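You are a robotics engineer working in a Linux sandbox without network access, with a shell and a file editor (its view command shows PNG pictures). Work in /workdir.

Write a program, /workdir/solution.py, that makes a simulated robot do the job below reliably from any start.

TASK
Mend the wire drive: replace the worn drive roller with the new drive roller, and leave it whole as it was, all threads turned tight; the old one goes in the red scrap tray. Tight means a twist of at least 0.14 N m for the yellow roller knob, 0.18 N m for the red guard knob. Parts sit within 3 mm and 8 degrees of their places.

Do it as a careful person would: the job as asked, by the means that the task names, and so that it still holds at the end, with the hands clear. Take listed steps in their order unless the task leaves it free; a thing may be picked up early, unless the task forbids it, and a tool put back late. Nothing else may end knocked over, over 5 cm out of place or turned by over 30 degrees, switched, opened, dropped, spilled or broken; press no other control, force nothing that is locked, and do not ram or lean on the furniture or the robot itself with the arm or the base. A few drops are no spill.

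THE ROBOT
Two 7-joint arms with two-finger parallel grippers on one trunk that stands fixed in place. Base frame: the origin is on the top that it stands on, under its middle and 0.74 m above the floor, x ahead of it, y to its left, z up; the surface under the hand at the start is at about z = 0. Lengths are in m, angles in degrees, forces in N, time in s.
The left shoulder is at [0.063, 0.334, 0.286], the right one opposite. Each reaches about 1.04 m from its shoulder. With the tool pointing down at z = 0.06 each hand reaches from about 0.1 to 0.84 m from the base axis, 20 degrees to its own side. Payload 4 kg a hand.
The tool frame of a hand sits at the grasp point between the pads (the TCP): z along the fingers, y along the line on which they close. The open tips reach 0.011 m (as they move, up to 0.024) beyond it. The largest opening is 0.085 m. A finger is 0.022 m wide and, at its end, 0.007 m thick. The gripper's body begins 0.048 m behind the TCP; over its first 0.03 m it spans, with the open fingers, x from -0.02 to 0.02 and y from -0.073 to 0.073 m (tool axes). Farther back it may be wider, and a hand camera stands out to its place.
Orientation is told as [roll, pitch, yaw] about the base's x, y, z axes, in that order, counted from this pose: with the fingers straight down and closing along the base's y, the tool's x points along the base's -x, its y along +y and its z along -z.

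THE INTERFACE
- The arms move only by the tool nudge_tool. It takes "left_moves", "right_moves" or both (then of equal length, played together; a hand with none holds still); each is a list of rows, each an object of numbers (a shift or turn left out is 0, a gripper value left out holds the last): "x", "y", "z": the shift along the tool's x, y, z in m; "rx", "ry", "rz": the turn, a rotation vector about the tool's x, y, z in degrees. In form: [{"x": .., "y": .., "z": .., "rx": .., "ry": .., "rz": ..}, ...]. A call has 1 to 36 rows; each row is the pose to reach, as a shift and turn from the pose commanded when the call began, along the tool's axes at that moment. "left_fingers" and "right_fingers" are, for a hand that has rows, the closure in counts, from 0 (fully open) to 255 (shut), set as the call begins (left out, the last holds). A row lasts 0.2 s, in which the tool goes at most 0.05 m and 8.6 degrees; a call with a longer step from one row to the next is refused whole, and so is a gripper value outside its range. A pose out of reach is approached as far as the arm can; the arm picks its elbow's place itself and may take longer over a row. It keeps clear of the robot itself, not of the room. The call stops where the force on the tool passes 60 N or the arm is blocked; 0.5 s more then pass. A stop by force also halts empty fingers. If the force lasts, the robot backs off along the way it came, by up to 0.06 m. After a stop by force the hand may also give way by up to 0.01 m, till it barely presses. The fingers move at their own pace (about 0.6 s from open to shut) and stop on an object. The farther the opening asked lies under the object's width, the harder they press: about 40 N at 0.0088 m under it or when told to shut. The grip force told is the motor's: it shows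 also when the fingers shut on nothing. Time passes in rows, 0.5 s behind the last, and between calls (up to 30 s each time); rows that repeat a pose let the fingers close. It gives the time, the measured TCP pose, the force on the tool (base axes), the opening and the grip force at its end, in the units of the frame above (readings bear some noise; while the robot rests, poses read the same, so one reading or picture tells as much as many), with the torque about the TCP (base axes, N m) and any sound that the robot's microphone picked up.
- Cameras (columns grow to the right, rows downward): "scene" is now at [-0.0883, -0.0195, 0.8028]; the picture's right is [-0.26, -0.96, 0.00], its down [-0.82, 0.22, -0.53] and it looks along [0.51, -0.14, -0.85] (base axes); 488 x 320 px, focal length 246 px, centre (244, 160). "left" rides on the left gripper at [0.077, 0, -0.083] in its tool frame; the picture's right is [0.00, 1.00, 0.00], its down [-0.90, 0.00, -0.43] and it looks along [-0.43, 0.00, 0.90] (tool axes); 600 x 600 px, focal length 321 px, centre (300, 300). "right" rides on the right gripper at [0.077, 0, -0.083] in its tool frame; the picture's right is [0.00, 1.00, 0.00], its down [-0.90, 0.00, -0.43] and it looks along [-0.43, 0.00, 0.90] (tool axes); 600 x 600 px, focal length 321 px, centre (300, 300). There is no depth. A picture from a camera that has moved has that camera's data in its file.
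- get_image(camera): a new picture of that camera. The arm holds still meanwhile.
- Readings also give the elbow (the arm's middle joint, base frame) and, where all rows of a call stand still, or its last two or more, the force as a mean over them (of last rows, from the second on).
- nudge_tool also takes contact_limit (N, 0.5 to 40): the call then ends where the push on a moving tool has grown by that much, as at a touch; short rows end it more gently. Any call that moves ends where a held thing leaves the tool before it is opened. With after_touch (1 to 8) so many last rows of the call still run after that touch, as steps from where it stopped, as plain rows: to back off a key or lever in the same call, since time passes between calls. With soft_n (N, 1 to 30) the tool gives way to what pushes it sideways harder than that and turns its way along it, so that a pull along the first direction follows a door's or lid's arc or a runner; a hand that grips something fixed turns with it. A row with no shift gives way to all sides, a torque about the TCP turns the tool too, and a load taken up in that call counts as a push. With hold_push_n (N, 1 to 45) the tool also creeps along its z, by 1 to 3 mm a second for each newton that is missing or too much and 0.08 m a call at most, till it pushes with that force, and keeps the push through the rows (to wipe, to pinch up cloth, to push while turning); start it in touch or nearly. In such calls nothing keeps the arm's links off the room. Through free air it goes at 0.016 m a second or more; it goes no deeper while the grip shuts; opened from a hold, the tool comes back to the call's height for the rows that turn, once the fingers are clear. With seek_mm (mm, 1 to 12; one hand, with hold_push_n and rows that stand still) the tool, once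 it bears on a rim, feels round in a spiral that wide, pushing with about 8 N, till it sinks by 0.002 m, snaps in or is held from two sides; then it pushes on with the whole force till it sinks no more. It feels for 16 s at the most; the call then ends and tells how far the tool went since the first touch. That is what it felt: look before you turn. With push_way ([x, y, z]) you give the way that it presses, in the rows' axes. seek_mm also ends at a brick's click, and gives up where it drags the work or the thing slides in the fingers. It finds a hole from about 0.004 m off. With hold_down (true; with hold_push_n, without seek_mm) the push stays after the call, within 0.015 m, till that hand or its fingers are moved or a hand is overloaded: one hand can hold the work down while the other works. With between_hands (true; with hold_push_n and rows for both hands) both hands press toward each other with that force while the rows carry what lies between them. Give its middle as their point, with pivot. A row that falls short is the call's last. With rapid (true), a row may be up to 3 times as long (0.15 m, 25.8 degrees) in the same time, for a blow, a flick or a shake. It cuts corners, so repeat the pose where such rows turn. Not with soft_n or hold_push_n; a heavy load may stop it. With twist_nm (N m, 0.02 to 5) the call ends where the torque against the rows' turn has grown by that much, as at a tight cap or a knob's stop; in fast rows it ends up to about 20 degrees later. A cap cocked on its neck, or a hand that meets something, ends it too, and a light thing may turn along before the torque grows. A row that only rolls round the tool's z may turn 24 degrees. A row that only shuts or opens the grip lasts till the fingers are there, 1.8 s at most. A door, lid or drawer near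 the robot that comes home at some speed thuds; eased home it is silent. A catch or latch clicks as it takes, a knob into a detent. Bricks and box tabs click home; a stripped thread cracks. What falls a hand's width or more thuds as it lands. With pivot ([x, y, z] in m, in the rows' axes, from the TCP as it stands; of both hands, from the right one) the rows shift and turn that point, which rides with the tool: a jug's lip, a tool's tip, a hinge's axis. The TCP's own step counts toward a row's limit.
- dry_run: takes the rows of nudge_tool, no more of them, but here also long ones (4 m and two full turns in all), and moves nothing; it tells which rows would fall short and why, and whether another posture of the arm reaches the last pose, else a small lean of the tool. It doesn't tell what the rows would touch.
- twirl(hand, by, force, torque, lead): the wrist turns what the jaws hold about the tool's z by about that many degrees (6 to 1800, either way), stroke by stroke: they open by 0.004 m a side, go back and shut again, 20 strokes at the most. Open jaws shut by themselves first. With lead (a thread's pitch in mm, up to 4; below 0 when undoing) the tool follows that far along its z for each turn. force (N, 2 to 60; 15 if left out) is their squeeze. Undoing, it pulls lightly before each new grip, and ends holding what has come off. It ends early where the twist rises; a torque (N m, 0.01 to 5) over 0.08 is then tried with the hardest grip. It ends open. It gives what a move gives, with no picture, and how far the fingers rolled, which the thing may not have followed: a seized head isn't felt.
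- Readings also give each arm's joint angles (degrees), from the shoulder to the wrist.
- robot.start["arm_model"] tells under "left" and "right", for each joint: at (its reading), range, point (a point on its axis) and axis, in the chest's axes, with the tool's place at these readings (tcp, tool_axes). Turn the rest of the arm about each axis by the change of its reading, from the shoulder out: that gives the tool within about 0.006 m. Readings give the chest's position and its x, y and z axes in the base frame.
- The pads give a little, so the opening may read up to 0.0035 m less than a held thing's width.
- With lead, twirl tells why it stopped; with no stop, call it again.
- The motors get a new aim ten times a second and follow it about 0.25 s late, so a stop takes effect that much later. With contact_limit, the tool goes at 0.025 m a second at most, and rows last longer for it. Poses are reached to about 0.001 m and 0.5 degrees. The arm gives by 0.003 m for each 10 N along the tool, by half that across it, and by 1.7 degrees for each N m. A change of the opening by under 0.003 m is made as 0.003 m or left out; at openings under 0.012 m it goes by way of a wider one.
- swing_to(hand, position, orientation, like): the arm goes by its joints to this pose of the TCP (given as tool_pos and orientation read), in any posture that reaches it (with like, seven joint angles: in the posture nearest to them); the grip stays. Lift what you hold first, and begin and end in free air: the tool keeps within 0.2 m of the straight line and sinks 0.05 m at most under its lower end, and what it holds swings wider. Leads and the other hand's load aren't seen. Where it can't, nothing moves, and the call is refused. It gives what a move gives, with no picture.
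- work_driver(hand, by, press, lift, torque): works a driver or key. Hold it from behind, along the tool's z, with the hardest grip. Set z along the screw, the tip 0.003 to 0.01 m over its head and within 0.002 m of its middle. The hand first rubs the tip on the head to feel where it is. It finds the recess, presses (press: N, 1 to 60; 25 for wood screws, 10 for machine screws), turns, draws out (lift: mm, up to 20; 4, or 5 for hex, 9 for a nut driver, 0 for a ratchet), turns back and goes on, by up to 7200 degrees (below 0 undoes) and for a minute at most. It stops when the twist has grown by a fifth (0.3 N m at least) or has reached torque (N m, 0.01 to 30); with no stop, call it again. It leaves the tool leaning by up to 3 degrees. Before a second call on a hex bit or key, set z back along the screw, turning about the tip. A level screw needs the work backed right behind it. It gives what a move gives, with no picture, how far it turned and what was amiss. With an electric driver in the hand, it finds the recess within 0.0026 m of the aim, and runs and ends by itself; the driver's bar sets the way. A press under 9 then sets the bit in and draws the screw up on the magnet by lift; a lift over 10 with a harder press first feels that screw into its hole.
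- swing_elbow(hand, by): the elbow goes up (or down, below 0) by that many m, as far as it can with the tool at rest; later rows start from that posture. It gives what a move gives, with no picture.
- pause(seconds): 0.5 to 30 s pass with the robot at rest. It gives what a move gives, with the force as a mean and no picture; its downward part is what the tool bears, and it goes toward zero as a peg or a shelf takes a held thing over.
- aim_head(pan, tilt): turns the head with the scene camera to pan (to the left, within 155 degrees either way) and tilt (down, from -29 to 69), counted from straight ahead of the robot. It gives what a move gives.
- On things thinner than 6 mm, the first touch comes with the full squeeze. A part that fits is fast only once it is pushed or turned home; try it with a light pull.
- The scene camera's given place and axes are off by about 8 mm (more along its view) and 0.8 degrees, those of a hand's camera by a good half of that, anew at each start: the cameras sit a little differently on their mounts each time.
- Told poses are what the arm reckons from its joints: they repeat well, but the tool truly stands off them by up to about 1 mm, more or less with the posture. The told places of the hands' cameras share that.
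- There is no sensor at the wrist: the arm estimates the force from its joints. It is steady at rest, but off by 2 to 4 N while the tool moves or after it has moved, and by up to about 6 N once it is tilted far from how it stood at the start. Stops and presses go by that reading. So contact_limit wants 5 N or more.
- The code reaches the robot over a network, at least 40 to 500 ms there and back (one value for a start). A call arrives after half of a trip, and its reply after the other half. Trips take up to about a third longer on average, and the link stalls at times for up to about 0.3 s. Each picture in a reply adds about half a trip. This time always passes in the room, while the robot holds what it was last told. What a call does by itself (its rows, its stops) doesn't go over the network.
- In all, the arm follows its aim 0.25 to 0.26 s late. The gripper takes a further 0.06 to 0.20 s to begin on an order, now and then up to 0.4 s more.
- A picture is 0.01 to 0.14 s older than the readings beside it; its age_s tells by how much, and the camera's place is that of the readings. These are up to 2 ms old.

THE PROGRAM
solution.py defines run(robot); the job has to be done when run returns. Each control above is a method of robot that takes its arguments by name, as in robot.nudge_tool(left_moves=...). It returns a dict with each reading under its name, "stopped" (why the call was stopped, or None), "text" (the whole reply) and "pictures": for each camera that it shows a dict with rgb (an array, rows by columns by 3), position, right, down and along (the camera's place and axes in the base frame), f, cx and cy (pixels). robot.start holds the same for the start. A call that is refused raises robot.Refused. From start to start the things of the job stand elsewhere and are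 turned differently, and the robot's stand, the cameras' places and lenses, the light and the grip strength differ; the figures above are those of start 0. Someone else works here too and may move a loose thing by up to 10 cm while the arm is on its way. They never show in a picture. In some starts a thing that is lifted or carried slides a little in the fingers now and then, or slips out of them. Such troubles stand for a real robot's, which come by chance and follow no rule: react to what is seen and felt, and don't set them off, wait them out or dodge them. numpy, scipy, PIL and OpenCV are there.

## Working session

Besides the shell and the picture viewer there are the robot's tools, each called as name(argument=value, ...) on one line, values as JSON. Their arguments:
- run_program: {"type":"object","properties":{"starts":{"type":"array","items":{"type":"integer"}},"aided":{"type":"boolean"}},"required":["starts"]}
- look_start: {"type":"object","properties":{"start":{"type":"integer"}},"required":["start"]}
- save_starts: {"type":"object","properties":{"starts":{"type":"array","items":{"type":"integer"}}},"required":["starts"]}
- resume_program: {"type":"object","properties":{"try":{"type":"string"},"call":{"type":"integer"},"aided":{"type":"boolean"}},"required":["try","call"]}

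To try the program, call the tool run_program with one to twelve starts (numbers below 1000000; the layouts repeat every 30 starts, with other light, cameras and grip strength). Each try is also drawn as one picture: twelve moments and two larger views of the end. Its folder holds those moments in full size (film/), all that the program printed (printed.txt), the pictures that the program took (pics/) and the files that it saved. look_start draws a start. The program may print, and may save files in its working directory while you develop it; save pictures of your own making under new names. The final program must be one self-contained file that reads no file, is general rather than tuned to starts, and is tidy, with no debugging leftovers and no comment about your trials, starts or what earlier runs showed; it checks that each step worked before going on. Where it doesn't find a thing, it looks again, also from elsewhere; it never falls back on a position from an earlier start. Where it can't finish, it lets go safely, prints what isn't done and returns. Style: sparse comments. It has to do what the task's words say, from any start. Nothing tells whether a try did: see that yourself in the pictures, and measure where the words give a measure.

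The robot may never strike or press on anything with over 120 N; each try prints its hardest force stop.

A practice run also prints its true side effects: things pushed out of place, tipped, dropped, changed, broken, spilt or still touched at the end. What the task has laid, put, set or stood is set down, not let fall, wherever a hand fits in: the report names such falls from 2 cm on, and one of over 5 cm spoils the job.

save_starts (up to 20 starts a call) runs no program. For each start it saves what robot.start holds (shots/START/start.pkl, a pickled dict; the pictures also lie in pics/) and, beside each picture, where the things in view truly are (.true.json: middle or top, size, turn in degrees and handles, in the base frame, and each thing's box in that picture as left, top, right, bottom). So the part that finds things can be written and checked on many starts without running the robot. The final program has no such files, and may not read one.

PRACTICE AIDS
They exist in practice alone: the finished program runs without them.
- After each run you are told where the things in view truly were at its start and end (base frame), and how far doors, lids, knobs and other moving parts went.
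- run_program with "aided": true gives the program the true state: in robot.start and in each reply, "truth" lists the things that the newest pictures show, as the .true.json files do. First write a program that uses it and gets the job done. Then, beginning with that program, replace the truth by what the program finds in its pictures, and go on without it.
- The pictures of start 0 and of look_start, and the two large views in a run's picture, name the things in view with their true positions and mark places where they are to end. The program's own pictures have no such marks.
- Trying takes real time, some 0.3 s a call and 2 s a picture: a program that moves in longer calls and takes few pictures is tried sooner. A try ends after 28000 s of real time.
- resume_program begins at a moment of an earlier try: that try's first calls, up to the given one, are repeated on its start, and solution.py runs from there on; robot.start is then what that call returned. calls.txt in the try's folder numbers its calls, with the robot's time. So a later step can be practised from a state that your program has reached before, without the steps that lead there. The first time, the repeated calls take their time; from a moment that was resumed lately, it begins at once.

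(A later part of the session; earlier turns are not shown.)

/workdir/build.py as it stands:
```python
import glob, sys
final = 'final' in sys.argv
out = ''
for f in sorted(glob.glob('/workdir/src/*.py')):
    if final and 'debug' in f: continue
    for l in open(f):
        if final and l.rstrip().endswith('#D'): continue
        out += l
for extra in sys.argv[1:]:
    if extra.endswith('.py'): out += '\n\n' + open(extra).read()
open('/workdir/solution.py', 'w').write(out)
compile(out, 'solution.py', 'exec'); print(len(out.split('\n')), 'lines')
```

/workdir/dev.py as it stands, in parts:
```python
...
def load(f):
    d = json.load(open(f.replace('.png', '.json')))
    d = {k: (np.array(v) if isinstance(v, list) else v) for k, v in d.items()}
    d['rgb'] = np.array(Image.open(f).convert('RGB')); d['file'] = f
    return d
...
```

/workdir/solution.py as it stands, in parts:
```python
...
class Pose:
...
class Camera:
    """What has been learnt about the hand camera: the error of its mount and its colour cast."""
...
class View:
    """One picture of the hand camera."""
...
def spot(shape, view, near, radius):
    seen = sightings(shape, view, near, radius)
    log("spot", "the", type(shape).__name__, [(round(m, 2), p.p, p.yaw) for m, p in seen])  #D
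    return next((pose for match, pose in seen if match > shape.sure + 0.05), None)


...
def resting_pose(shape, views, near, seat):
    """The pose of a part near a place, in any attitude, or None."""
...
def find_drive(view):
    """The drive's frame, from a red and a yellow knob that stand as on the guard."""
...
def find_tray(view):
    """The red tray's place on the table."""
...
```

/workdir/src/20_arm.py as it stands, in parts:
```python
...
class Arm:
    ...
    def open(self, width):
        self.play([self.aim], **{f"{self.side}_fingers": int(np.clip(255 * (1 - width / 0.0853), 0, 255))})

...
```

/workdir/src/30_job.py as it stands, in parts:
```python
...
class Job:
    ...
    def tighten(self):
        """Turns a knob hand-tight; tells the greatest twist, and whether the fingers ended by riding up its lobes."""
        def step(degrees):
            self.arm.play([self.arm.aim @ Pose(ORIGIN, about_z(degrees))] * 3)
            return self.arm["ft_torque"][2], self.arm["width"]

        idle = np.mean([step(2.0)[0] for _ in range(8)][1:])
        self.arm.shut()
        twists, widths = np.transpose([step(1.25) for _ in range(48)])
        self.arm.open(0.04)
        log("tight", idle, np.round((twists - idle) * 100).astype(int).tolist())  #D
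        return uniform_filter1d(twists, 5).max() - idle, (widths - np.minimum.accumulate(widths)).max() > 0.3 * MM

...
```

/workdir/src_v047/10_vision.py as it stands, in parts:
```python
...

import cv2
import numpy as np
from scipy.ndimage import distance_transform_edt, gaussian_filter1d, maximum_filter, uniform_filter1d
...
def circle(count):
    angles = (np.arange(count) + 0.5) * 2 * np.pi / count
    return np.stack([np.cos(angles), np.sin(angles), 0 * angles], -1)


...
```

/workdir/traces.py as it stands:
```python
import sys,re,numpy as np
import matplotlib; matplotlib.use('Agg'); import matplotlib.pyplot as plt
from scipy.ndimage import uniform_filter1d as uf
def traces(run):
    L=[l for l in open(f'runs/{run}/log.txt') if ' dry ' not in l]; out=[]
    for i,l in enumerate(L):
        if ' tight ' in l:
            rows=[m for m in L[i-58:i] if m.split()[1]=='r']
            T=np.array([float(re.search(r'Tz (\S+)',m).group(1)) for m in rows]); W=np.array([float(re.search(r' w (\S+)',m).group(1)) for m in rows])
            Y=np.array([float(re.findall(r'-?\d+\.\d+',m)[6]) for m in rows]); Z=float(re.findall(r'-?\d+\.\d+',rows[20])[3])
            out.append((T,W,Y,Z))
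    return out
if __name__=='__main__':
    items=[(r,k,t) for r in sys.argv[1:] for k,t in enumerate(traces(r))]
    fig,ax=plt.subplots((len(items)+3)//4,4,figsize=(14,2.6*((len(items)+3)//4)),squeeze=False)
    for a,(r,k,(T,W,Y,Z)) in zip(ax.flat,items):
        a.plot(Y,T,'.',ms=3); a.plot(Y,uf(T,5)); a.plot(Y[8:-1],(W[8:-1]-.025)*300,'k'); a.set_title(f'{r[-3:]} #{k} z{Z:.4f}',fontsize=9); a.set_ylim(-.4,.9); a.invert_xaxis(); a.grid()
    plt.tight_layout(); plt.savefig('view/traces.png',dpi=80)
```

```bash
cd /workdir && python - <<'EOF'
s=open('traces.py').read()
s=s.replace("import matplotlib; matplotlib.use('Agg'); import matplotlib.pyplot as plt\n","import cv2\n")
s=s[:s.index("    fig,ax=")]+'''    w,h=300,190; im=np.full((h*((len(items)+3)//4),w*4,3),255,np.uint8)
    for n,(r,k,(T,W,Y,Z)) in enumerate(items):
        ox,oy=n%4*w,n//4*h
        P=lambda i,v:(int(ox+8+i*4.9),int(oy+h-8-(v+.3)*150))
        for v in np.arange(-.2,.81,.2): cv2.line(im,P(0,v),P(57,v),(150,150,150) if abs(v)<.01 else (225,225,225))
        for i,v in enumerate(T): cv2.circle(im,P(i,v),2,(200,120,0),-1)
        cv2.polylines(im,[np.array([P(i,v) for i,v in enumerate(uf(T,5))])],False,(0,0,255))
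        cv2.polylines(im,[np.array([P(i,(W[i]-.024)*300) for i in range(9,len(W)-1)])],False,(0,0,0))
        cv2.putText(im,f'{r[-3:]} #{k} z{Z:.4f}',(ox+10,oy+14),0,.45,(0,0,0))
    cv2.imwrite('view/traces.png',im)
'''
open('traces.py','w').write(s)
EOF
python traces.py 048_start216 047_start214 047_start216 047_start217 047_start221
```

```text
(no output)
```

View /workdir/view/traces.png

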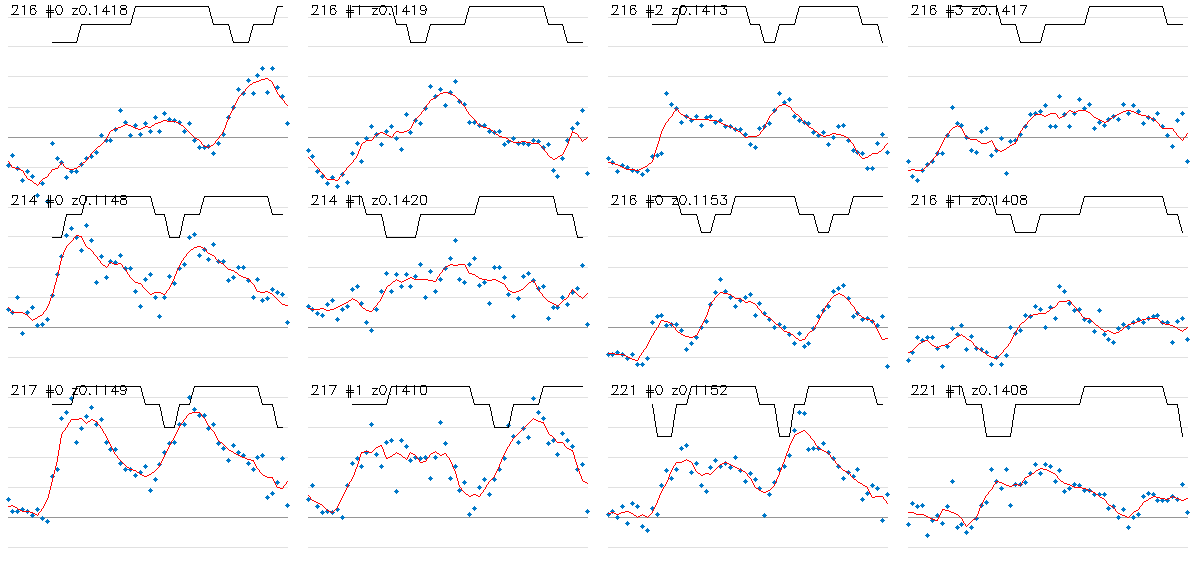

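```bash
cd /workdir && sed -i 's/\[step(1.25) for _ in range(48)\]/[step(1.25) for _ in range(96)]/' src/30_job.py && grep -n "range(96)" src/30_job.py && sed -i 's/L\[i-58:i\]/L[i-106:i]/; s/i\*4\.9/i*2.7/; s/P(57,v)/P(105,v)/' traces.py && python build.py
```

```text
632:        twists, widths = np.transpose([step(1.25) for _ in range(96)])
1369 lines
```

run_program(starts=[222,223,224,225,226,227,228,229,230,231,232,233])

```text
start 222: the program ran to its end; ended at 1398 s after 471 calls; force stops 0; side effects: none; picture: runs/049_start222/film.png
truly, at the start (base frame, m): new drive roller middle [0.389, -0.001, 0.006], turned 106.0 degrees; clear roller guard middle [0.375, -0.115, 0.108], turned -90.0 degrees; yellow roller knob middle [0.375, -0.115, 0.097], turned -90.0 degrees; red guard knob middle [0.375, -0.06, 0.122], turned -90.0 degrees; worn drive roller middle [0.375, -0.115, 0.082], turned -90.0 degrees; red scrap tray top [0.35, -0.34, 0.004], turned -90.0 degrees; drive leaflet middle [0.614, -0.204, 0.133], turned -91.0 degrees; red scrap tray middle [0.35, -0.34, 0.015], turned -90.0 degrees; mains rocker middle [0.445, 0.205, 0.017], turned -110.0 degrees; blue pointer knob middle [0.367, 0.205, 0.011], turned -130.0 degrees; red cable socket middle [0.29, 0.205, 0.017], turned -90.0 degrees; yellow lamp lens middle [0.42, 0.28, 0.019], turned -90.0 degrees; green lamp lens middle [0.375, 0.28, 0.019], turned -90.0 degrees; panel fuse middle [0.33, 0.28, 0.023], turned 180.0 degrees
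truly, at the end (base frame, m): new drive roller middle [0.375, -0.115, 0.082], turned -179.0 degrees; clear roller guard middle [0.375, -0.115, 0.108], turned -90.0 degrees; yellow roller knob middle [0.375, -0.115, 0.097], turned 54.0 degrees; red guard knob middle [0.375, -0.06, 0.123], turned -16.0 degrees; worn drive roller middle [0.362, -0.34, 0.01], turned -90.0 degrees; red scrap tray top [0.35, -0.34, 0.004], turned -90.0 degrees; drive leaflet middle [0.614, -0.204, 0.133], turned -91.0 degrees; blue pointer knob middle [0.367, 0.205, 0.011], turned -130.0 degrees; mains rocker middle [0.445, 0.205, 0.017], turned -110.0 degrees; red cable socket middle [0.29, 0.205, 0.017], turned -90.0 degrees; red scrap tray middle [0.35, -0.34, 0.015], turned -90.0 degrees; panel leaflet middle [0.629, 0.465, 0.133], turned -90.0 degrees; green lamp lens middle [0.375, 0.28, 0.019], turned -90.0 degrees; panel fuse middle [0.33, 0.28, 0.023], turned 180.0 degrees; yellow lamp lens middle [0.42, 0.28, 0.019], turned -90.0 degrees
The yellow knob took a twist of 0.61 N m.
The red knob took a twist of 0.51 N m.
Done: the new roller is fitted, both knobs are tight and the worn roller is in the tray.

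start 223: the program ran to its end; ended at 1565 s after 540 calls; force stops 0; side effects: none; picture: runs/049_start223/film.png
truly, at the start (base frame, m): new drive roller middle [0.35, 0.052, 0.006], turned 179.0 degrees; clear roller guard middle [0.325, -0.115, 0.108], turned -90.0 degrees; yellow roller knob middle [0.325, -0.115, 0.097], turned -90.0 degrees; red guard knob middle [0.325, -0.06, 0.122], turned -90.0 degrees; worn drive roller middle [0.325, -0.115, 0.082], turned -90.0 degrees; red scrap tray top [0.3, -0.34, 0.004], turned -90.0 degrees; drive leaflet middle [0.56, -0.144, 0.133], turned -90.0 degrees; mains rocker middle [0.395, 0.205, 0.017], turned -110.0 degrees; red scrap tray middle [0.3, -0.34, 0.015], turned -90.0 degrees; blue pointer knob middle [0.317, 0.205, 0.011], turned -130.0 degrees
truly, at the end (base frame, m): new drive roller middle [0.325, -0.115, 0.082], turned -90.0 degrees; clear roller guard middle [0.325, -0.115, 0.108], turned -91.0 degrees; yellow roller knob middle [0.325, -0.115, 0.097], turned -2.0 degrees; red guard knob middle [0.325, -0.06, 0.123], turned 144.0 degrees; worn drive roller middle [0.312, -0.34, 0.01], turned -80.0 degrees; red scrap tray top [0.3, -0.34, 0.004], turned -90.0 degrees; drive leaflet middle [0.56, -0.144, 0.133], turned -90.0 degrees; panel leaflet middle [0.579, 0.465, 0.133], turned -90.0 degrees; blue pointer knob middle [0.317, 0.205, 0.011], turned -130.0 degrees; mains rocker middle [0.395, 0.205, 0.017], turned -110.0 degrees; red cable socket middle [0.24, 0.205, 0.017], turned -90.0 degrees; red scrap tray middle [0.3, -0.34, 0.015], turned -90.0 degrees
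  285.1 FAILURE the red knob slipped out of the fingers
  328.9 located the red knob [307.26 149.93  13.58] -109.396 88.859 False
  389.8 located the red knob [260.42  94.49   0.  ] -179.961 0.000 False
  733.2 FAILURE the new roller slipped out of the fingers
  749.6 located the new roller [348.72  52.68   0.  ] 2.514 0.000 False
The yellow knob took a twist of 0.47 N m.
The red knob took a twist of 0.40 N m.
Done: the new roller is fitted, both knobs are tight and the worn roller is in the tray.

start 224: the program ran to its end; ended at 1568 s after 508 calls; force stops 0; side effects: none; picture: runs/049_start224/film.png
truly, at the start (base frame, m): new drive roller middle [0.304, 0.021, 0.006], turned 127.0 degrees; clear roller guard middle [0.275, -0.165, 0.108], turned -90.0 degrees; yellow roller knob middle [0.275, -0.165, 0.097], turned -90.0 degrees; red guard knob middle [0.275, -0.11, 0.122], turned -90.0 degrees; worn drive roller middle [0.275, -0.165, 0.082], turned -90.0 degrees; red scrap tray top [0.25, -0.39, 0.004], turned -90.0 degrees; drive leaflet middle [0.461, -0.247, 0.133], turned -88.0 degrees; mains rocker middle [0.345, 0.155, 0.017], turned -110.0 degrees; blue pointer knob middle [0.267, 0.155, 0.011], turned -130.0 degrees; red scrap tray middle [0.25, -0.39, 0.015], turned -90.0 degrees; red cable socket middle [0.19, 0.155, 0.017], turned -90.0 degrees
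truly, at the end (base frame, m): new drive roller middle [0.275, -0.165, 0.082], turned 90.0 degrees; clear roller guard middle [0.275, -0.165, 0.108], turned -90.0 degrees; yellow roller knob middle [0.275, -0.165, 0.097], turned 78.0 degrees; red guard knob middle [0.275, -0.11, 0.123], turned 39.0 degrees; worn drive roller middle [0.262, -0.389, 0.01], turned -90.0 degrees; red scrap tray top [0.25, -0.39, 0.004], turned -90.0 degrees; drive leaflet middle [0.461, -0.247, 0.133], turned -88.0 degrees; panel leaflet middle [0.529, 0.415, 0.133], turned -90.0 degrees; blue pointer knob middle [0.267, 0.155, 0.011], turned -130.0 degrees; mains rocker middle [0.345, 0.155, 0.017], turned -110.0 degrees; red cable socket middle [0.19, 0.155, 0.017], turned -90.0 degrees; red scrap tray middle [0.25, -0.39, 0.015], turned -90.0 degrees; green lamp lens middle [0.275, 0.23, 0.019], turned -90.0 degrees; panel fuse middle [0.23, 0.23, 0.023], turned 180.0 degrees; yellow lamp lens middle [0.32, 0.23, 0.019], turned -90.0 degrees
  604.4 FAILURE the yellow knob slipped out of the fingers
  630.7 located the yellow knob [266.47  18.02   0.  ] 157.650 0.000 False
The yellow knob took a twist of 0.54 N m.
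 1152.3 FAILURE the red knob isn't seen in the fingers
 1186.1 located the red knob [226.73 -12.23   0.  ] -179.068 0.000 False
The red knob took a twist of 0.38 N m.
Done: the new roller is fitted, both knobs are tight and the worn roller is in the tray.

start 225: the program ran to its end; ended at 1622 s after 660 calls; force stops 0; side effects: none; picture: runs/049_start225/film.png
truly, at the start (base frame, m): new drive roller middle [0.194, 0.028, 0.006], turned 100.0 degrees; clear roller guard middle [0.275, -0.115, 0.108], turned -90.0 degrees; yellow roller knob middle [0.275, -0.115, 0.097], turned -90.0 degrees; red guard knob middle [0.275, -0.06, 0.122], turned -90.0 degrees; worn drive roller middle [0.275, -0.115, 0.082], turned -90.0 degrees; red scrap tray top [0.25, -0.34, 0.004], turned -90.0 degrees; drive leaflet middle [0.497, -0.103, 0.133], turned -94.0 degrees; mains rocker middle [0.345, 0.205, 0.017], turned -110.0 degrees; red scrap tray middle [0.25, -0.34, 0.015], turned -90.0 degrees
truly, at the end (base frame, m): new drive roller middle [0.275, -0.115, 0.082], turned 180.0 degrees; clear roller guard middle [0.275, -0.115, 0.108], turned -91.0 degrees; yellow roller knob middle [0.275, -0.115, 0.097], turned -63.0 degrees; red guard knob middle [0.275, -0.06, 0.123], turned 27.0 degrees; worn drive roller middle [0.267, -0.34, 0.01], turned 45.0 degrees; red scrap tray top [0.25, -0.34, 0.004], turned -90.0 degrees; drive leaflet middle [0.497, -0.103, 0.133], turned -94.0 degrees; panel leaflet middle [0.529, 0.465, 0.133], turned -90.0 degrees; blue pointer knob middle [0.267, 0.205, 0.011], turned -130.0 degrees; mains rocker middle [0.345, 0.205, 0.017], turned -110.0 degrees; red cable socket middle [0.19, 0.205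, 0.017], turned -90.0 degrees; red scrap tray middle [0.25, -0.34, 0.015], turned -90.0 degrees
  596.4 FAILURE the worn roller slipped out of the fingers
  643.5 located the worn roller [ 38.57 -81.26   0.  ] -77.389 0.000 False
  701.1 FAILURE the worn roller slipped out of the fingers
  714.6 located the worn roller [ 148.1  -180.56    0.  ] -151.698 0.000 False
The yellow knob took a twist of 0.68 N m.
 1187.9 FAILURE the guard slipped out of the fingers
 1211.9 located the guard [122.84 128.19   0.  ] 74.564 0.000 False
The red knob took a twist of 0.46 N m.
Done: the new roller is fitted, both knobs are tight and the worn roller is in the tray.

start 226: the program ran to its end; ended at 1551 s after 464 calls; force stops 0; side effects: none; picture: runs/049_start226/film.png
truly, at the start (base frame, m): new drive roller middle [0.188, -0.032, 0.006], turned -53.0 degrees; clear roller guard middle [0.275, -0.165, 0.108], turned -90.0 degrees; yellow roller knob middle [0.275, -0.165, 0.097], turned -90.0 degrees; red guard knob middle [0.275, -0.11, 0.122], turned -90.0 degrees; worn drive roller middle [0.275, -0.165, 0.082], turned -90.0 degrees; red scrap tray top [0.25, -0.39, 0.004], turned -90.0 degrees; drive leaflet middle [0.476, -0.167, 0.133], turned -95.0 degrees; mains rocker middle [0.345, 0.155, 0.017], turned -110.0 degrees; blue pointer knob middle [0.267, 0.155, 0.011], turned -130.0 degrees; red scrap tray middle [0.25, -0.39, 0.015], turned -90.0 degrees
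truly, at the end (base frame, m): new drive roller middle [0.275, -0.166, 0.082], turned 0.0 degrees; clear roller guard middle [0.275, -0.166, 0.108], turned -91.0 degrees; yellow roller knob middle [0.275, -0.165, 0.097], turned 105.0 degrees; red guard knob middle [0.275, -0.11, 0.123], turned 51.0 degrees; worn drive roller middle [0.26, -0.392, 0.01], turned -89.0 degrees; red scrap tray top [0.25, -0.39, 0.004], turned -90.0 degrees; drive leaflet middle [0.476, -0.167, 0.133], turned -95.0 degrees; panel leaflet middle [0.529, 0.415, 0.133], turned -90.0 degrees; blue pointer knob middle [0.267, 0.155, 0.011], turned -130.0 degrees; mains rocker middle [0.345, 0.155, 0.017], turned -110.0 degrees; red cable socket middle [0.19, 0.155, 0.017], turned -90.0 degrees; red scrap tray middle [0.25, -0.39, 0.015], turned -90.0 degrees
The yellow knob took a twist of 0.52 N m.
The red knob took a twist of 0.31 N m.
Done: the new roller is fitted, both knobs are tight and the worn roller is in the tray.

start 227: the program ran to its end; ended at 1422 s after 467 calls; force stops 0; side effects: none; picture: runs/049_start227/film.png
truly, at the start (base frame, m): new drive roller middle [0.135, -0.036, 0.006], turned 127.0 degrees; clear roller guard middle [0.275, -0.165, 0.108], turned -90.0 degrees; yellow roller knob middle [0.275, -0.165, 0.097], turned -90.0 degrees; red guard knob middle [0.275, -0.11, 0.122], turned -90.0 degrees; worn drive roller middle [0.275, -0.165, 0.082], turned -90.0 degrees; red scrap tray top [0.25, -0.39, 0.004], turned -90.0 degrees; drive leaflet middle [0.456, -0.235, 0.133], turned -89.0 degrees; red scrap tray middle [0.25, -0.39, 0.015], turned -90.0 degrees; mains rocker middle [0.345, 0.155, 0.017], turned -110.0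 degrees
truly, at the end (base frame, m): new drive roller middle [0.275, -0.165, 0.082], turned 179.0 degrees; clear roller guard middle [0.275, -0.165, 0.108], turned -91.0 degrees; yellow roller knob middle [0.275, -0.165, 0.097], turned 104.0 degrees; red guard knob middle [0.275, -0.11, 0.123], turned 49.0 degrees; worn drive roller middle [0.261, -0.389, 0.01], turned -90.0 degrees; red scrap tray top [0.25, -0.39, 0.004], turned -90.0 degrees; drive leaflet middle [0.456, -0.235, 0.133], turned -89.0 degrees; panel leaflet middle [0.529, 0.415, 0.133], turned -90.0 degrees; blue pointer knob middle [0.267, 0.155, 0.011], turned -130.0 degrees; mains rocker middle [0.345, 0.155, 0.017], turned -110.0 degrees; red cable socket middle [0.19, 0.155, 0.017], turned -90.0 degrees; red scrap tray middle [0.25, -0.39, 0.015], turned -90.0 degrees; green lamp lens middle [0.275, 0.23, 0.019], turned -90.0 degrees; yellow lamp lens middle [0.32, 0.23, 0.019], turned -90.0 degrees
The yellow knob took a twist of 0.50 N m.
The red knob took a twist of 0.52 N m.
Done: the new roller is fitted, both knobs are tight and the worn roller is in the tray.

start 228: the program ran to its end; ended at 1391 s after 462 calls; force stops 0; side effects: none; picture: runs/049_start228/film.png
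truly, at the start (base frame, m): new drive roller middle [0.335, 0.121, 0.006], turned 148.0 degrees; clear roller guard middle [0.325, -0.115, 0.108], turned -90.0 degrees; yellow roller knob middle [0.325, -0.115, 0.097], turned -90.0 degrees; red guard knob middle [0.325, -0.06, 0.122], turned -90.0 degrees; worn drive roller middle [0.325, -0.115, 0.082], turned -90.0 degrees; red scrap tray top [0.3, -0.34, 0.004], turned -90.0 degrees; red scrap tray middle [0.3, -0.34, 0.015], turned -90.0 degrees; drive leaflet middle [0.531, -0.194, 0.133], turned -82.0 degrees; mains rocker middle [0.395, 0.205, 0.017], turned -110.0 degrees; blue pointer knob middle [0.317, 0.205, 0.011], turned -130.0 degrees
truly, at the end (base frame, m): new drive roller middle [0.325, -0.115, 0.082], turned -180.0 degrees; clear roller guard middle [0.325, -0.115, 0.108], turned -91.0 degrees; yellow roller knob middle [0.325, -0.115, 0.097], turned -104.0 degrees; red guard knob middle [0.325, -0.06, 0.123], turned 46.0 degrees; worn drive roller middle [0.311, -0.341, 0.01], turned -90.0 degrees; red scrap tray top [0.3, -0.34, 0.004], turned -90.0 degrees; drive leaflet middle [0.531, -0.194, 0.133], turned -82.0 degrees; panel leaflet middle [0.579, 0.465, 0.133], turned -90.0 degrees; blue pointer knob middle [0.317, 0.205, 0.011], turned -130.0 degrees; mains rocker middle [0.395, 0.205, 0.017], turned -110.0 degrees; red cable socket middle [0.24, 0.205, 0.017], turned -90.0 degrees; red scrap tray middle [0.3, -0.34, 0.015], turned -90.0 degrees; yellow lamp lens middle [0.37, 0.28, 0.019], turned -90.0 degrees; green lamp lens middle [0.325, 0.28, 0.019], turned -90.0 degrees; panel fuse middle [0.28, 0.28, 0.023], turned 180.0 degrees
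The yellow knob took a twist of 0.63 N m.
The red knob took a twist of 0.46 N m.
Done: the new roller is fitted, both knobs are tight and the worn roller is in the tray.

start 229: the program ran to its end; ended at 1504 s after 519 calls; force stops 0; side effects: none; picture: runs/049_start229/film.png
truly, at the start (base frame, m): new drive roller middle [0.259, -0.029, 0.006], turned 173.0 degrees; clear roller guard middle [0.275, -0.165, 0.108], turned -90.0 degrees; yellow roller knob middle [0.275, -0.165, 0.097], turned -90.0 degrees; red guard knob middle [0.275, -0.11, 0.122], turned -90.0 degrees; worn drive roller middle [0.275, -0.165, 0.082], turned -90.0 degrees; red scrap tray top [0.25, -0.39, 0.004], turned -90.0 degrees; drive leaflet middle [0.502, -0.221, 0.133], turned -97.0 degrees; mains rocker middle [0.345, 0.155, 0.017], turned -110.0 degrees; red scrap tray middle [0.25, -0.39, 0.015], turned -90.0 degrees; blue pointer knob middle [0.267, 0.155, 0.011], turned -130.0 degrees; yellow lamp lens middle [0.32, 0.23, 0.019], turned -90.0 degrees
truly, at the end (base frame, m): new drive roller middle [0.275, -0.165, 0.082], turned -91.0 degrees; clear roller guard middle [0.275, -0.165, 0.108], turned -91.0 degrees; yellow roller knob middle [0.275, -0.165, 0.097], turned 59.0 degrees; red guard knob middle [0.275, -0.11, 0.123], turned 12.0 degrees; worn drive roller middle [0.261, -0.39, 0.01], turned -90.0 degrees; red scrap tray top [0.25, -0.39, 0.004], turned -90.0 degrees; drive leaflet middle [0.502, -0.221, 0.133], turned -97.0 degrees; panel leaflet middle [0.529, 0.415, 0.133], turned -90.0 degrees; blue pointer knob middle [0.267, 0.155, 0.011], turned -130.0 degrees; mains rocker middle [0.345, 0.155, 0.017], turned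 -110.0 degrees; red cable socket middle [0.19, 0.155, 0.017], turned -90.0 degrees; red scrap tray middle [0.25, -0.39, 0.015], turned -90.0 degrees; green lamp lens middle [0.275, 0.23, 0.019], turned -90.0 degrees; panel fuse middle [0.23, 0.23, 0.023], turned 180.0 degrees; yellow lamp lens middle [0.32, 0.23, 0.019], turned -90.0 degrees
  325.8 FAILURE the guard slipped out of the fingers
  340.2 located the guard [148.18 -57.97   4.  ] 26.077 0.000 False
  426.9 FAILURE the guard slipped out of the fingers
  443.3 located the guard [161.34 -15.16   0.  ] 177.205 0.000 False
The yellow knob took a twist of 0.62 N m.
The red knob took a twist of 0.50 N m.
Done: the new roller is fitted, both knobs are tight and the worn roller is in the tray.

start 230: the program ran to its end; ended at 1364 s after 469 calls; force stops 0; side effects: none; picture: runs/049_start230/film.png
truly, at the start (base frame, m): new drive roller middle [0.172, -0.037, 0.006], turned 33.0 degrees; clear roller guard middle [0.325, -0.165, 0.108], turned -90.0 degrees; yellow roller knob middle [0.325, -0.165, 0.097], turned -90.0 degrees; red guard knob middle [0.325, -0.11, 0.122], turned -90.0 degrees; worn drive roller middle [0.325, -0.165, 0.082], turned -90.0 degrees; red scrap tray top [0.3, -0.39, 0.004], turned -90.0 degrees; drive leaflet middle [0.535, -0.183, 0.133], turned -89.0 degrees; red scrap tray middle [0.3, -0.39, 0.015], turned -90.0 degrees; mains rocker middle [0.395, 0.155, 0.017], turned -110.0 degrees; blue pointer knob middle [0.317, 0.155, 0.011], turned -130.0 degrees
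truly, at the end (base frame, m): new drive roller middle [0.325, -0.165, 0.082], turned 89.0 degrees; clear roller guard middle [0.325, -0.165, 0.108], turned -91.0 degrees; yellow roller knob middle [0.325, -0.165, 0.097], turned 89.0 degrees; red guard knob middle [0.325, -0.11, 0.123], turned 28.0 degrees; worn drive roller middle [0.313, -0.391, 0.01], turned -90.0 degrees; red scrap tray top [0.3, -0.39, 0.004], turned -90.0 degrees; drive leaflet middle [0.535, -0.183, 0.133], turned -89.0 degrees; panel leaflet middle [0.579, 0.415, 0.133], turned -90.0 degrees; blue pointer knob middle [0.317, 0.155, 0.011], turned -130.0 degrees; mains rocker middle [0.395, 0.155, 0.017], turned -110.0 degrees; red cable socket middle [0.24, 0.155, 0.017], turned -90.0 degrees; red scrap tray middle [0.3, -0.39, 0.015], turned -90.0 degrees; green lamp lens middle [0.325, 0.23, 0.019], turned -90.0 degrees; panel fuse middle [0.28, 0.23, 0.023], turned 180.0 degrees; yellow lamp lens middle [0.37, 0.23, 0.019], turned -90.0 degrees
The yellow knob took a twist of 0.49 N m.
The red knob took a twist of 0.34 N m.
Done: the new roller is fitted, both knobs are tight and the worn roller is in the tray.

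start 231: the program ran to its end; ended at 1291 s after 458 calls; force stops 0; side effects: none; picture: runs/049_start231/film.png
truly, at the start (base frame, m): new drive roller middle [0.239, 0.102, 0.006], turned -137.0 degrees; clear roller guard middle [0.325, -0.115, 0.108], turned -90.0 degrees; yellow roller knob middle [0.325, -0.115, 0.097], turned -90.0 degrees; red guard knob middle [0.325, -0.06, 0.122], turned -90.0 degrees; worn drive roller middle [0.325, -0.115, 0.082], turned -90.0 degrees; red scrap tray top [0.3, -0.34, 0.004], turned -90.0 degrees; drive leaflet middle [0.519, -0.143, 0.133], turned -81.0 degrees; mains rocker middle [0.395, 0.205, 0.017], turned -110.0 degrees; red scrap tray middle [0.3, -0.34, 0.015], turned -90.0 degrees; yellow lamp lens middle [0.37, 0.28, 0.019], turned -90.0 degrees; blue pointer knob middle [0.317, 0.205, 0.011], turned -130.0 degrees
truly, at the end (base frame, m): new drive roller middle [0.325, -0.115, 0.082], turned -91.0 degrees; clear roller guard middle [0.325, -0.115, 0.108], turned -91.0 degrees; yellow roller knob middle [0.325, -0.115, 0.097], turned -135.0 degrees; red guard knob middle [0.325, -0.06, 0.123], turned 52.0 degrees; worn drive roller middle [0.311, -0.341, 0.01], turned -90.0 degrees; red scrap tray top [0.3, -0.34, 0.004], turned -90.0 degrees; drive leaflet middle [0.519, -0.143, 0.133], turned -81.0 degrees; panel leaflet middle [0.579, 0.465, 0.133], turned -90.0 degrees; blue pointer knob middle [0.317, 0.205, 0.011], turned -130.0 degrees; mains rocker middle [0.395, 0.205, 0.017], turned -110.0 degrees; red cable socket middle [0.24, 0.205, 0.017], turned -90.0 degrees; red scrap tray middle [0.3, -0.34, 0.015], turned -90.0 degrees; yellow lamp lens middle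 [0.37, 0.28, 0.019], turned -90.0 degrees; green lamp lens middle [0.325, 0.28, 0.019], turned -90.0 degrees
The yellow knob took a twist of 0.53 N m.
The red knob took a twist of 0.48 N m.
Done: the new roller is fitted, both knobs are tight and the worn roller is in the tray.

start 232: the program ran to its end; ended at 1371 s after 464 calls; force stops 0; side effects: none; picture: runs/049_start232/film.png
truly, at the start (base frame, m): new drive roller middle [0.252, -0.006, 0.006], turned 68.0 degrees; clear roller guard middle [0.325, -0.115, 0.108], turned -90.0 degrees; yellow roller knob middle [0.325, -0.115, 0.097], turned -90.0 degrees; red guard knob middle [0.325, -0.06, 0.122], turned -90.0 degrees; worn drive roller middle [0.325, -0.115, 0.082], turned -90.0 degrees; red scrap tray top [0.3, -0.34, 0.004], turned -90.0 degrees; drive leaflet middle [0.56, -0.094, 0.133], turned -90.0 degrees; red scrap tray middle [0.3, -0.34, 0.015], turned -90.0 degrees
truly, at the end (base frame, m): new drive roller middle [0.325, -0.115, 0.082], turned 90.0 degrees; clear roller guard middle [0.325, -0.115, 0.108], turned -90.0 degrees; yellow roller knob middle [0.325, -0.115, 0.097], turned -165.0 degrees; red guard knob middle [0.325, -0.06, 0.123], turned 26.0 degrees; worn drive roller middle [0.313, -0.341, 0.01], turned -90.0 degrees; red scrap tray top [0.3, -0.34, 0.004], turned -90.0 degrees; drive leaflet middle [0.56, -0.094, 0.133], turned -90.0 degrees; panel leaflet middle [0.579, 0.465, 0.133], turned -90.0 degrees; blue pointer knob middle [0.317, 0.205, 0.011], turned -130.0 degrees; mains rocker middle [0.395, 0.205, 0.017], turned -110.0 degrees; red cable socket middle [0.24, 0.205, 0.017], turned -90.0 degrees; red scrap tray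 middle [0.3, -0.34, 0.015], turned -90.0 degrees; yellow lamp lens middle [0.37, 0.28, 0.019], turned -90.0 degrees; green lamp lens middle [0.325, 0.28, 0.019], turned -90.0 degrees; panel fuse middle [0.28, 0.28, 0.023], turned 180.0 degrees
The yellow knob took a twist of 0.68 N m.
The red knob took a twist of 0.51 N m.
Done: the new roller is fitted, both knobs are tight and the worn roller is in the tray.

start 233: the program ran to its end; ended at 1312 s after 463 calls; force stops 0; side effects: none; picture: runs/049_start233/film.png
truly, at the start (base frame, m): new drive roller middle [0.183, 0.076, 0.006], turned -22.0 degrees; clear roller guard middle [0.325, -0.115, 0.108], turned -90.0 degrees; yellow roller knob middle [0.325, -0.115, 0.097], turned -90.0 degrees; red guard knob middle [0.325, -0.06, 0.122], turned -90.0 degrees; worn drive roller middle [0.325, -0.115, 0.082], turned -90.0 degrees; red scrap tray top [0.3, -0.34, 0.004], turned -90.0 degrees; drive leaflet middle [0.515, -0.058, 0.133], turned -79.0 degrees; mains rocker middle [0.395, 0.205, 0.017], turned -110.0 degrees; red scrap tray middle [0.3, -0.34, 0.015], turned -90.0 degrees; blue pointer knob middle [0.317, 0.205, 0.011], turned -130.0 degrees; yellow lamp lens middle [0.37, 0.28, 0.019], turned -90.0 degrees; green lamp lens middle [0.325, 0.28, 0.019], turned -90.0 degrees; red cable socket middle [0.24, 0.205, 0.017], turned -90.0 degrees
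truly, at the end (base frame, m): new drive roller middle [0.325, -0.115, 0.082], turned 90.0 degrees; clear roller guard middle [0.325, -0.115, 0.108], turned -91.0 degrees; yellow roller knob middle [0.325, -0.115, 0.097], turned 74.0 degrees; red guard knob middle [0.325, -0.06, 0.123], turned 48.0 degrees; worn drive roller middle [0.313, -0.342, 0.01], turned -90.0 degrees; red scrap tray top [0.3, -0.34, 0.004], turned -90.0 degrees; drive leaflet middle [0.515, -0.058, 0.133], turned -79.0 degrees; panel leaflet middle [0.579, 0.465, 0.133], turned -90.0 degrees; blue pointer knob middle [0.317, 0.205, 0.011], turned -130.0 degrees; mains rocker middle [0.395, 0.205, 0.017], turned -110.0 degrees; red cable socket middle [0.24, 0.205, 0.017], turned -90.0 degrees; red scrap tray middle [0.3, -0.34, 0.015], turned -90.0 degrees; yellow lamp lens middle [0.37, 0.28, 0.019], turned -90.0 degrees; green lamp lens middle [0.325, 0.28, 0.019], turned -90.0 degrees
The yellow knob took a twist of 0.54 N m.
The red knob took a twist of 0.46 N m.
Done: the new roller is fitted, both knobs are tight and the worn roller is in the tray.
```

```bash
cd /workdir && cp -r src src_v049 && python - <<'EOF'
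import re
s=open('traces.py').read()
s=s.replace("for k,t in enumerate(traces(r))]","for k,t in enumerate(traces(r)) if t[3]>.13]")
open('traces.py','w').write(s)
EOF
python traces.py 049_start22{2,3,4,5,6,7,8,9} 049_start23{0,1,2,3}; awk '$1>1130 && $1<1160' runs/049_start224/log.txt | grep -v " dry " | cut -c1-170
```

```text
 1131.1     r [0.2115, -0.0135, 0.1671] [0.0, -0.2, -75.1] F [2.0, -3.1, 1.3] Tz 0.02 w 0.0449 J (37 20 -34 115 15 49 24) 
 1131.1   pic 63 ()
 1131.1 spot the Knob ((0.980 [ 0.2139 -0.0137  0.    ] 0.055))
 1133.5     r [0.2121, -0.0132, 0.0671] [0.0, 0.1, -75.1] F [1.8, -1.5, -1.3] Tz 0.05 w 0.0449 J (45 32 -26 122 26 31 14) 
 1133.5   pic 64 ()
 1133.5 spot the Knob ((0.970 [ 0.2136 -0.0138 -0.    ] 0.017))
 1135.3     r [0.2121, -0.0132, 0.0674] [0.0, 0.1, -75.1] F [1.9, -1.6, -1.2] Tz 0.05 w 0.0449 J (45 32 -26 122 26 31 14) 
 1135.3   pic 65 ()
 1135.3 spot the Knob ((0.970 [ 0.2137 -0.0138  0.    ] 0.023))
 1135.3 pick the red knob ([213.7  -13.81  27.  ] -75.176 0.000 0.031)
 1139.8     r [0.2122, -0.0137, 0.0267] [0.0, 0.1, -75.1] F [0.4, -2.4, -2.2] Tz 0.12 w 0.0449 J (50 37 -20 124 31 24 10) 
 1141.7     r [0.2123, -0.0137, 0.0269] [0.0, 0.1, -75.1] F [0.0, -2.0, -1.6] Tz 0.09 w 0.0265 J (50 37 -20 124 31 24 10) 
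 1141.7   pic 66 ()
 1141.7 hold the red knob [ 0.36  0.02 26.9 ] 255.123 0.898
 1144.8     r [0.2124, -0.0136, 0.0569] [0.1, 0.1, -75.1] F [-0.4, -1.9, 0.3] Tz 0.05 w 0.0265 J (46 33 -24 123 28 29 13) 
 1147.0     r [0.2121, -0.0136, 0.1679] [0.0, 0.1, -75.1] F [0.4, -1.5, -1.6] Tz 0.04 w 0.0265 J (37 20 -35 115 15 49 25) 
 1150.5     r [0.2756, -0.1097, 0.1687] [0.0, 0.3, 0.0] F [0.7, -1.4, -0.4] Tz -0.03 w 0.026 J (0 21 -56 121 22 49 110) 
 1150.5   pic 67 ()
 1150.5 hold the red knob [-0.62  0.81 26.9 ] -104.877 0.410
 1152.3     r [0.2757, -0.1096, 0.1649] [-0.1, 0.3, -0.1] F [-0.4, -1.9, 0.4] Tz 0.11 w 0.026 J (1 21 -56 122 23 49 109) 
 1152.3   pic 68 ()
 1152.3 hold the red knob [-1.24  0.56 26.9 ] -104.877 0.471
 1152.3 FAILURE the red knob isn't seen in the fingers
 1154.5     r [0.2756, -0.1099, 0.1678] [-0.1, 0.3, -0.1] F [2.3, -2.0, 1.9] Tz 0.05 w 0.026 J (0 21 -56 122 22 49 110) 
 1158.8     r [0.2248, -0.014, 0.0545] [0.0, 0.2, -90.1] F [1.3, -0.5, -0.7] Tz 0.11 w 0.026 J (46 33 -22 122 25 28 3) 
 1158.8   pic 69 ()
 1158.8 hold the red knob [-0.62 -0.27 26.9 ] 255.123 0.175
```

View /workdir/view/traces.png

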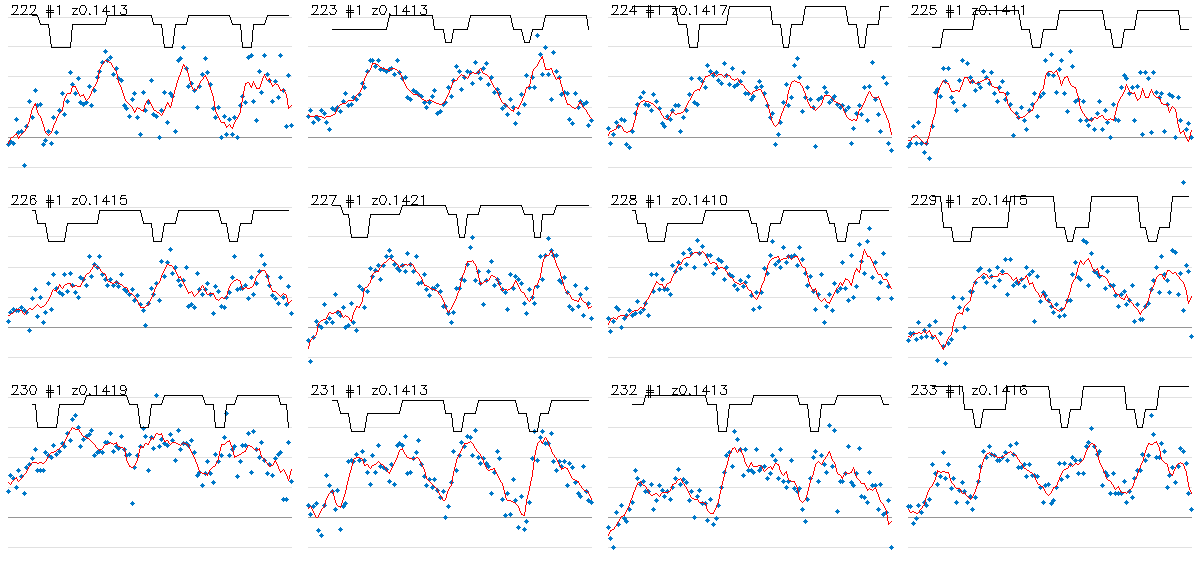

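```bash
cd /workdir && python build.py final && grep -nE "#|open\(\"|pickle|truth|import " solution.py | cut -c1-150 && awk 'length>120' solution.py | wc -l && python - <<'EOF'
import pickle, numpy as np, solution as S
pic = pickle.load(open('shots/0/start.pkl','rb'))['pictures']['right']
cam = S.Camera(pic)
for fill in (np.full_like(pic['rgb'],128), np.zeros_like(pic['rgb']), np.random.default_rng(0).integers(0,255,pic['rgb'].shape).astype(np.uint8)):
    v = S.View(dict(pic, rgb=fill), cam); near = S.Pose([.34,-.3,0])
    print(S.find_drive(v), S.find_tray(v), [(S.spot(s,v,near.p,.2), S.resting_pose(s,[v]*3,near,near)) for s in (S.RED,S.GUARD,S.WORN,S.NEW)])
EOF
md5sum solution.py
```

```text
1302 lines
2:from contextlib import suppress
3:from itertools import product
4:from operator import itemgetter
6:import cv2
7:import numpy as np
8:from scipy.ndimage import distance_transform_edt, gaussian_filter1d, maximum_filter, uniform_filter1d
9:from scipy.spatial.transform import Rotation
179:    channel = tint = None  # the colour that marks its edges; the colour that it is found by
181:    sure = 0.62  # the match from which it is taken to be there
182:    back = None  # the height of its origin when the same outline lies upside down on the table
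428:# The drive, in its own frame: z along the roller's shaft, y toward the threaded post.
622:        self.middle, self.depth = middle, depth  # where the pads take it, and how far that lies beyond the TCP
623:        self.period = period  # the turn after which it fits its seat again; 0 for a knob
626:        self.held = self.pinch = None  # while it is held: its pose in the tool's frame, and the fingers' opening
677:THREAD, STUD = 0.0062, 0.012  # how far above its seat a knob meets its thread, and the top of its stud
680:# Boxes in the drive's frame: round the whole of it, and round its plate, its pressure arm and its three posts.
724:    # Moving
787:    # Looking
930:    # Taking
1008:        tool = tool.shifted(-0.005 * unit(way))  # behind its middle, so that it doesn't tip
1043:                if rise > THREAD - 1.5 * MM:  # it binds at the end of its thread: ease it back in first
1062:        if part.seat.p[2] < self.guard.seat.p[2]:  # it leaves the shaft by the drive's open side
1066:    # Putting down
1116:        # The hands hold the guard side by side, and a knob crosswise.
1170:    # Fitting
1241:    # The job
0
None None [(None, None), (None, None), (None, None), (None, None)]
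None None [(None, None), (None, None), (None, None), (None, None)]
None None [(None, None), (None, <solution.Pose object at 0x7fd42c466f30>), (None, <solution.Pose object at 0x7fd42c4676b0>), (None, <solution.Pose object at 0x7fd42c467bf0>)]
1525447408c38a674bf767d69faac711  solution.py
```

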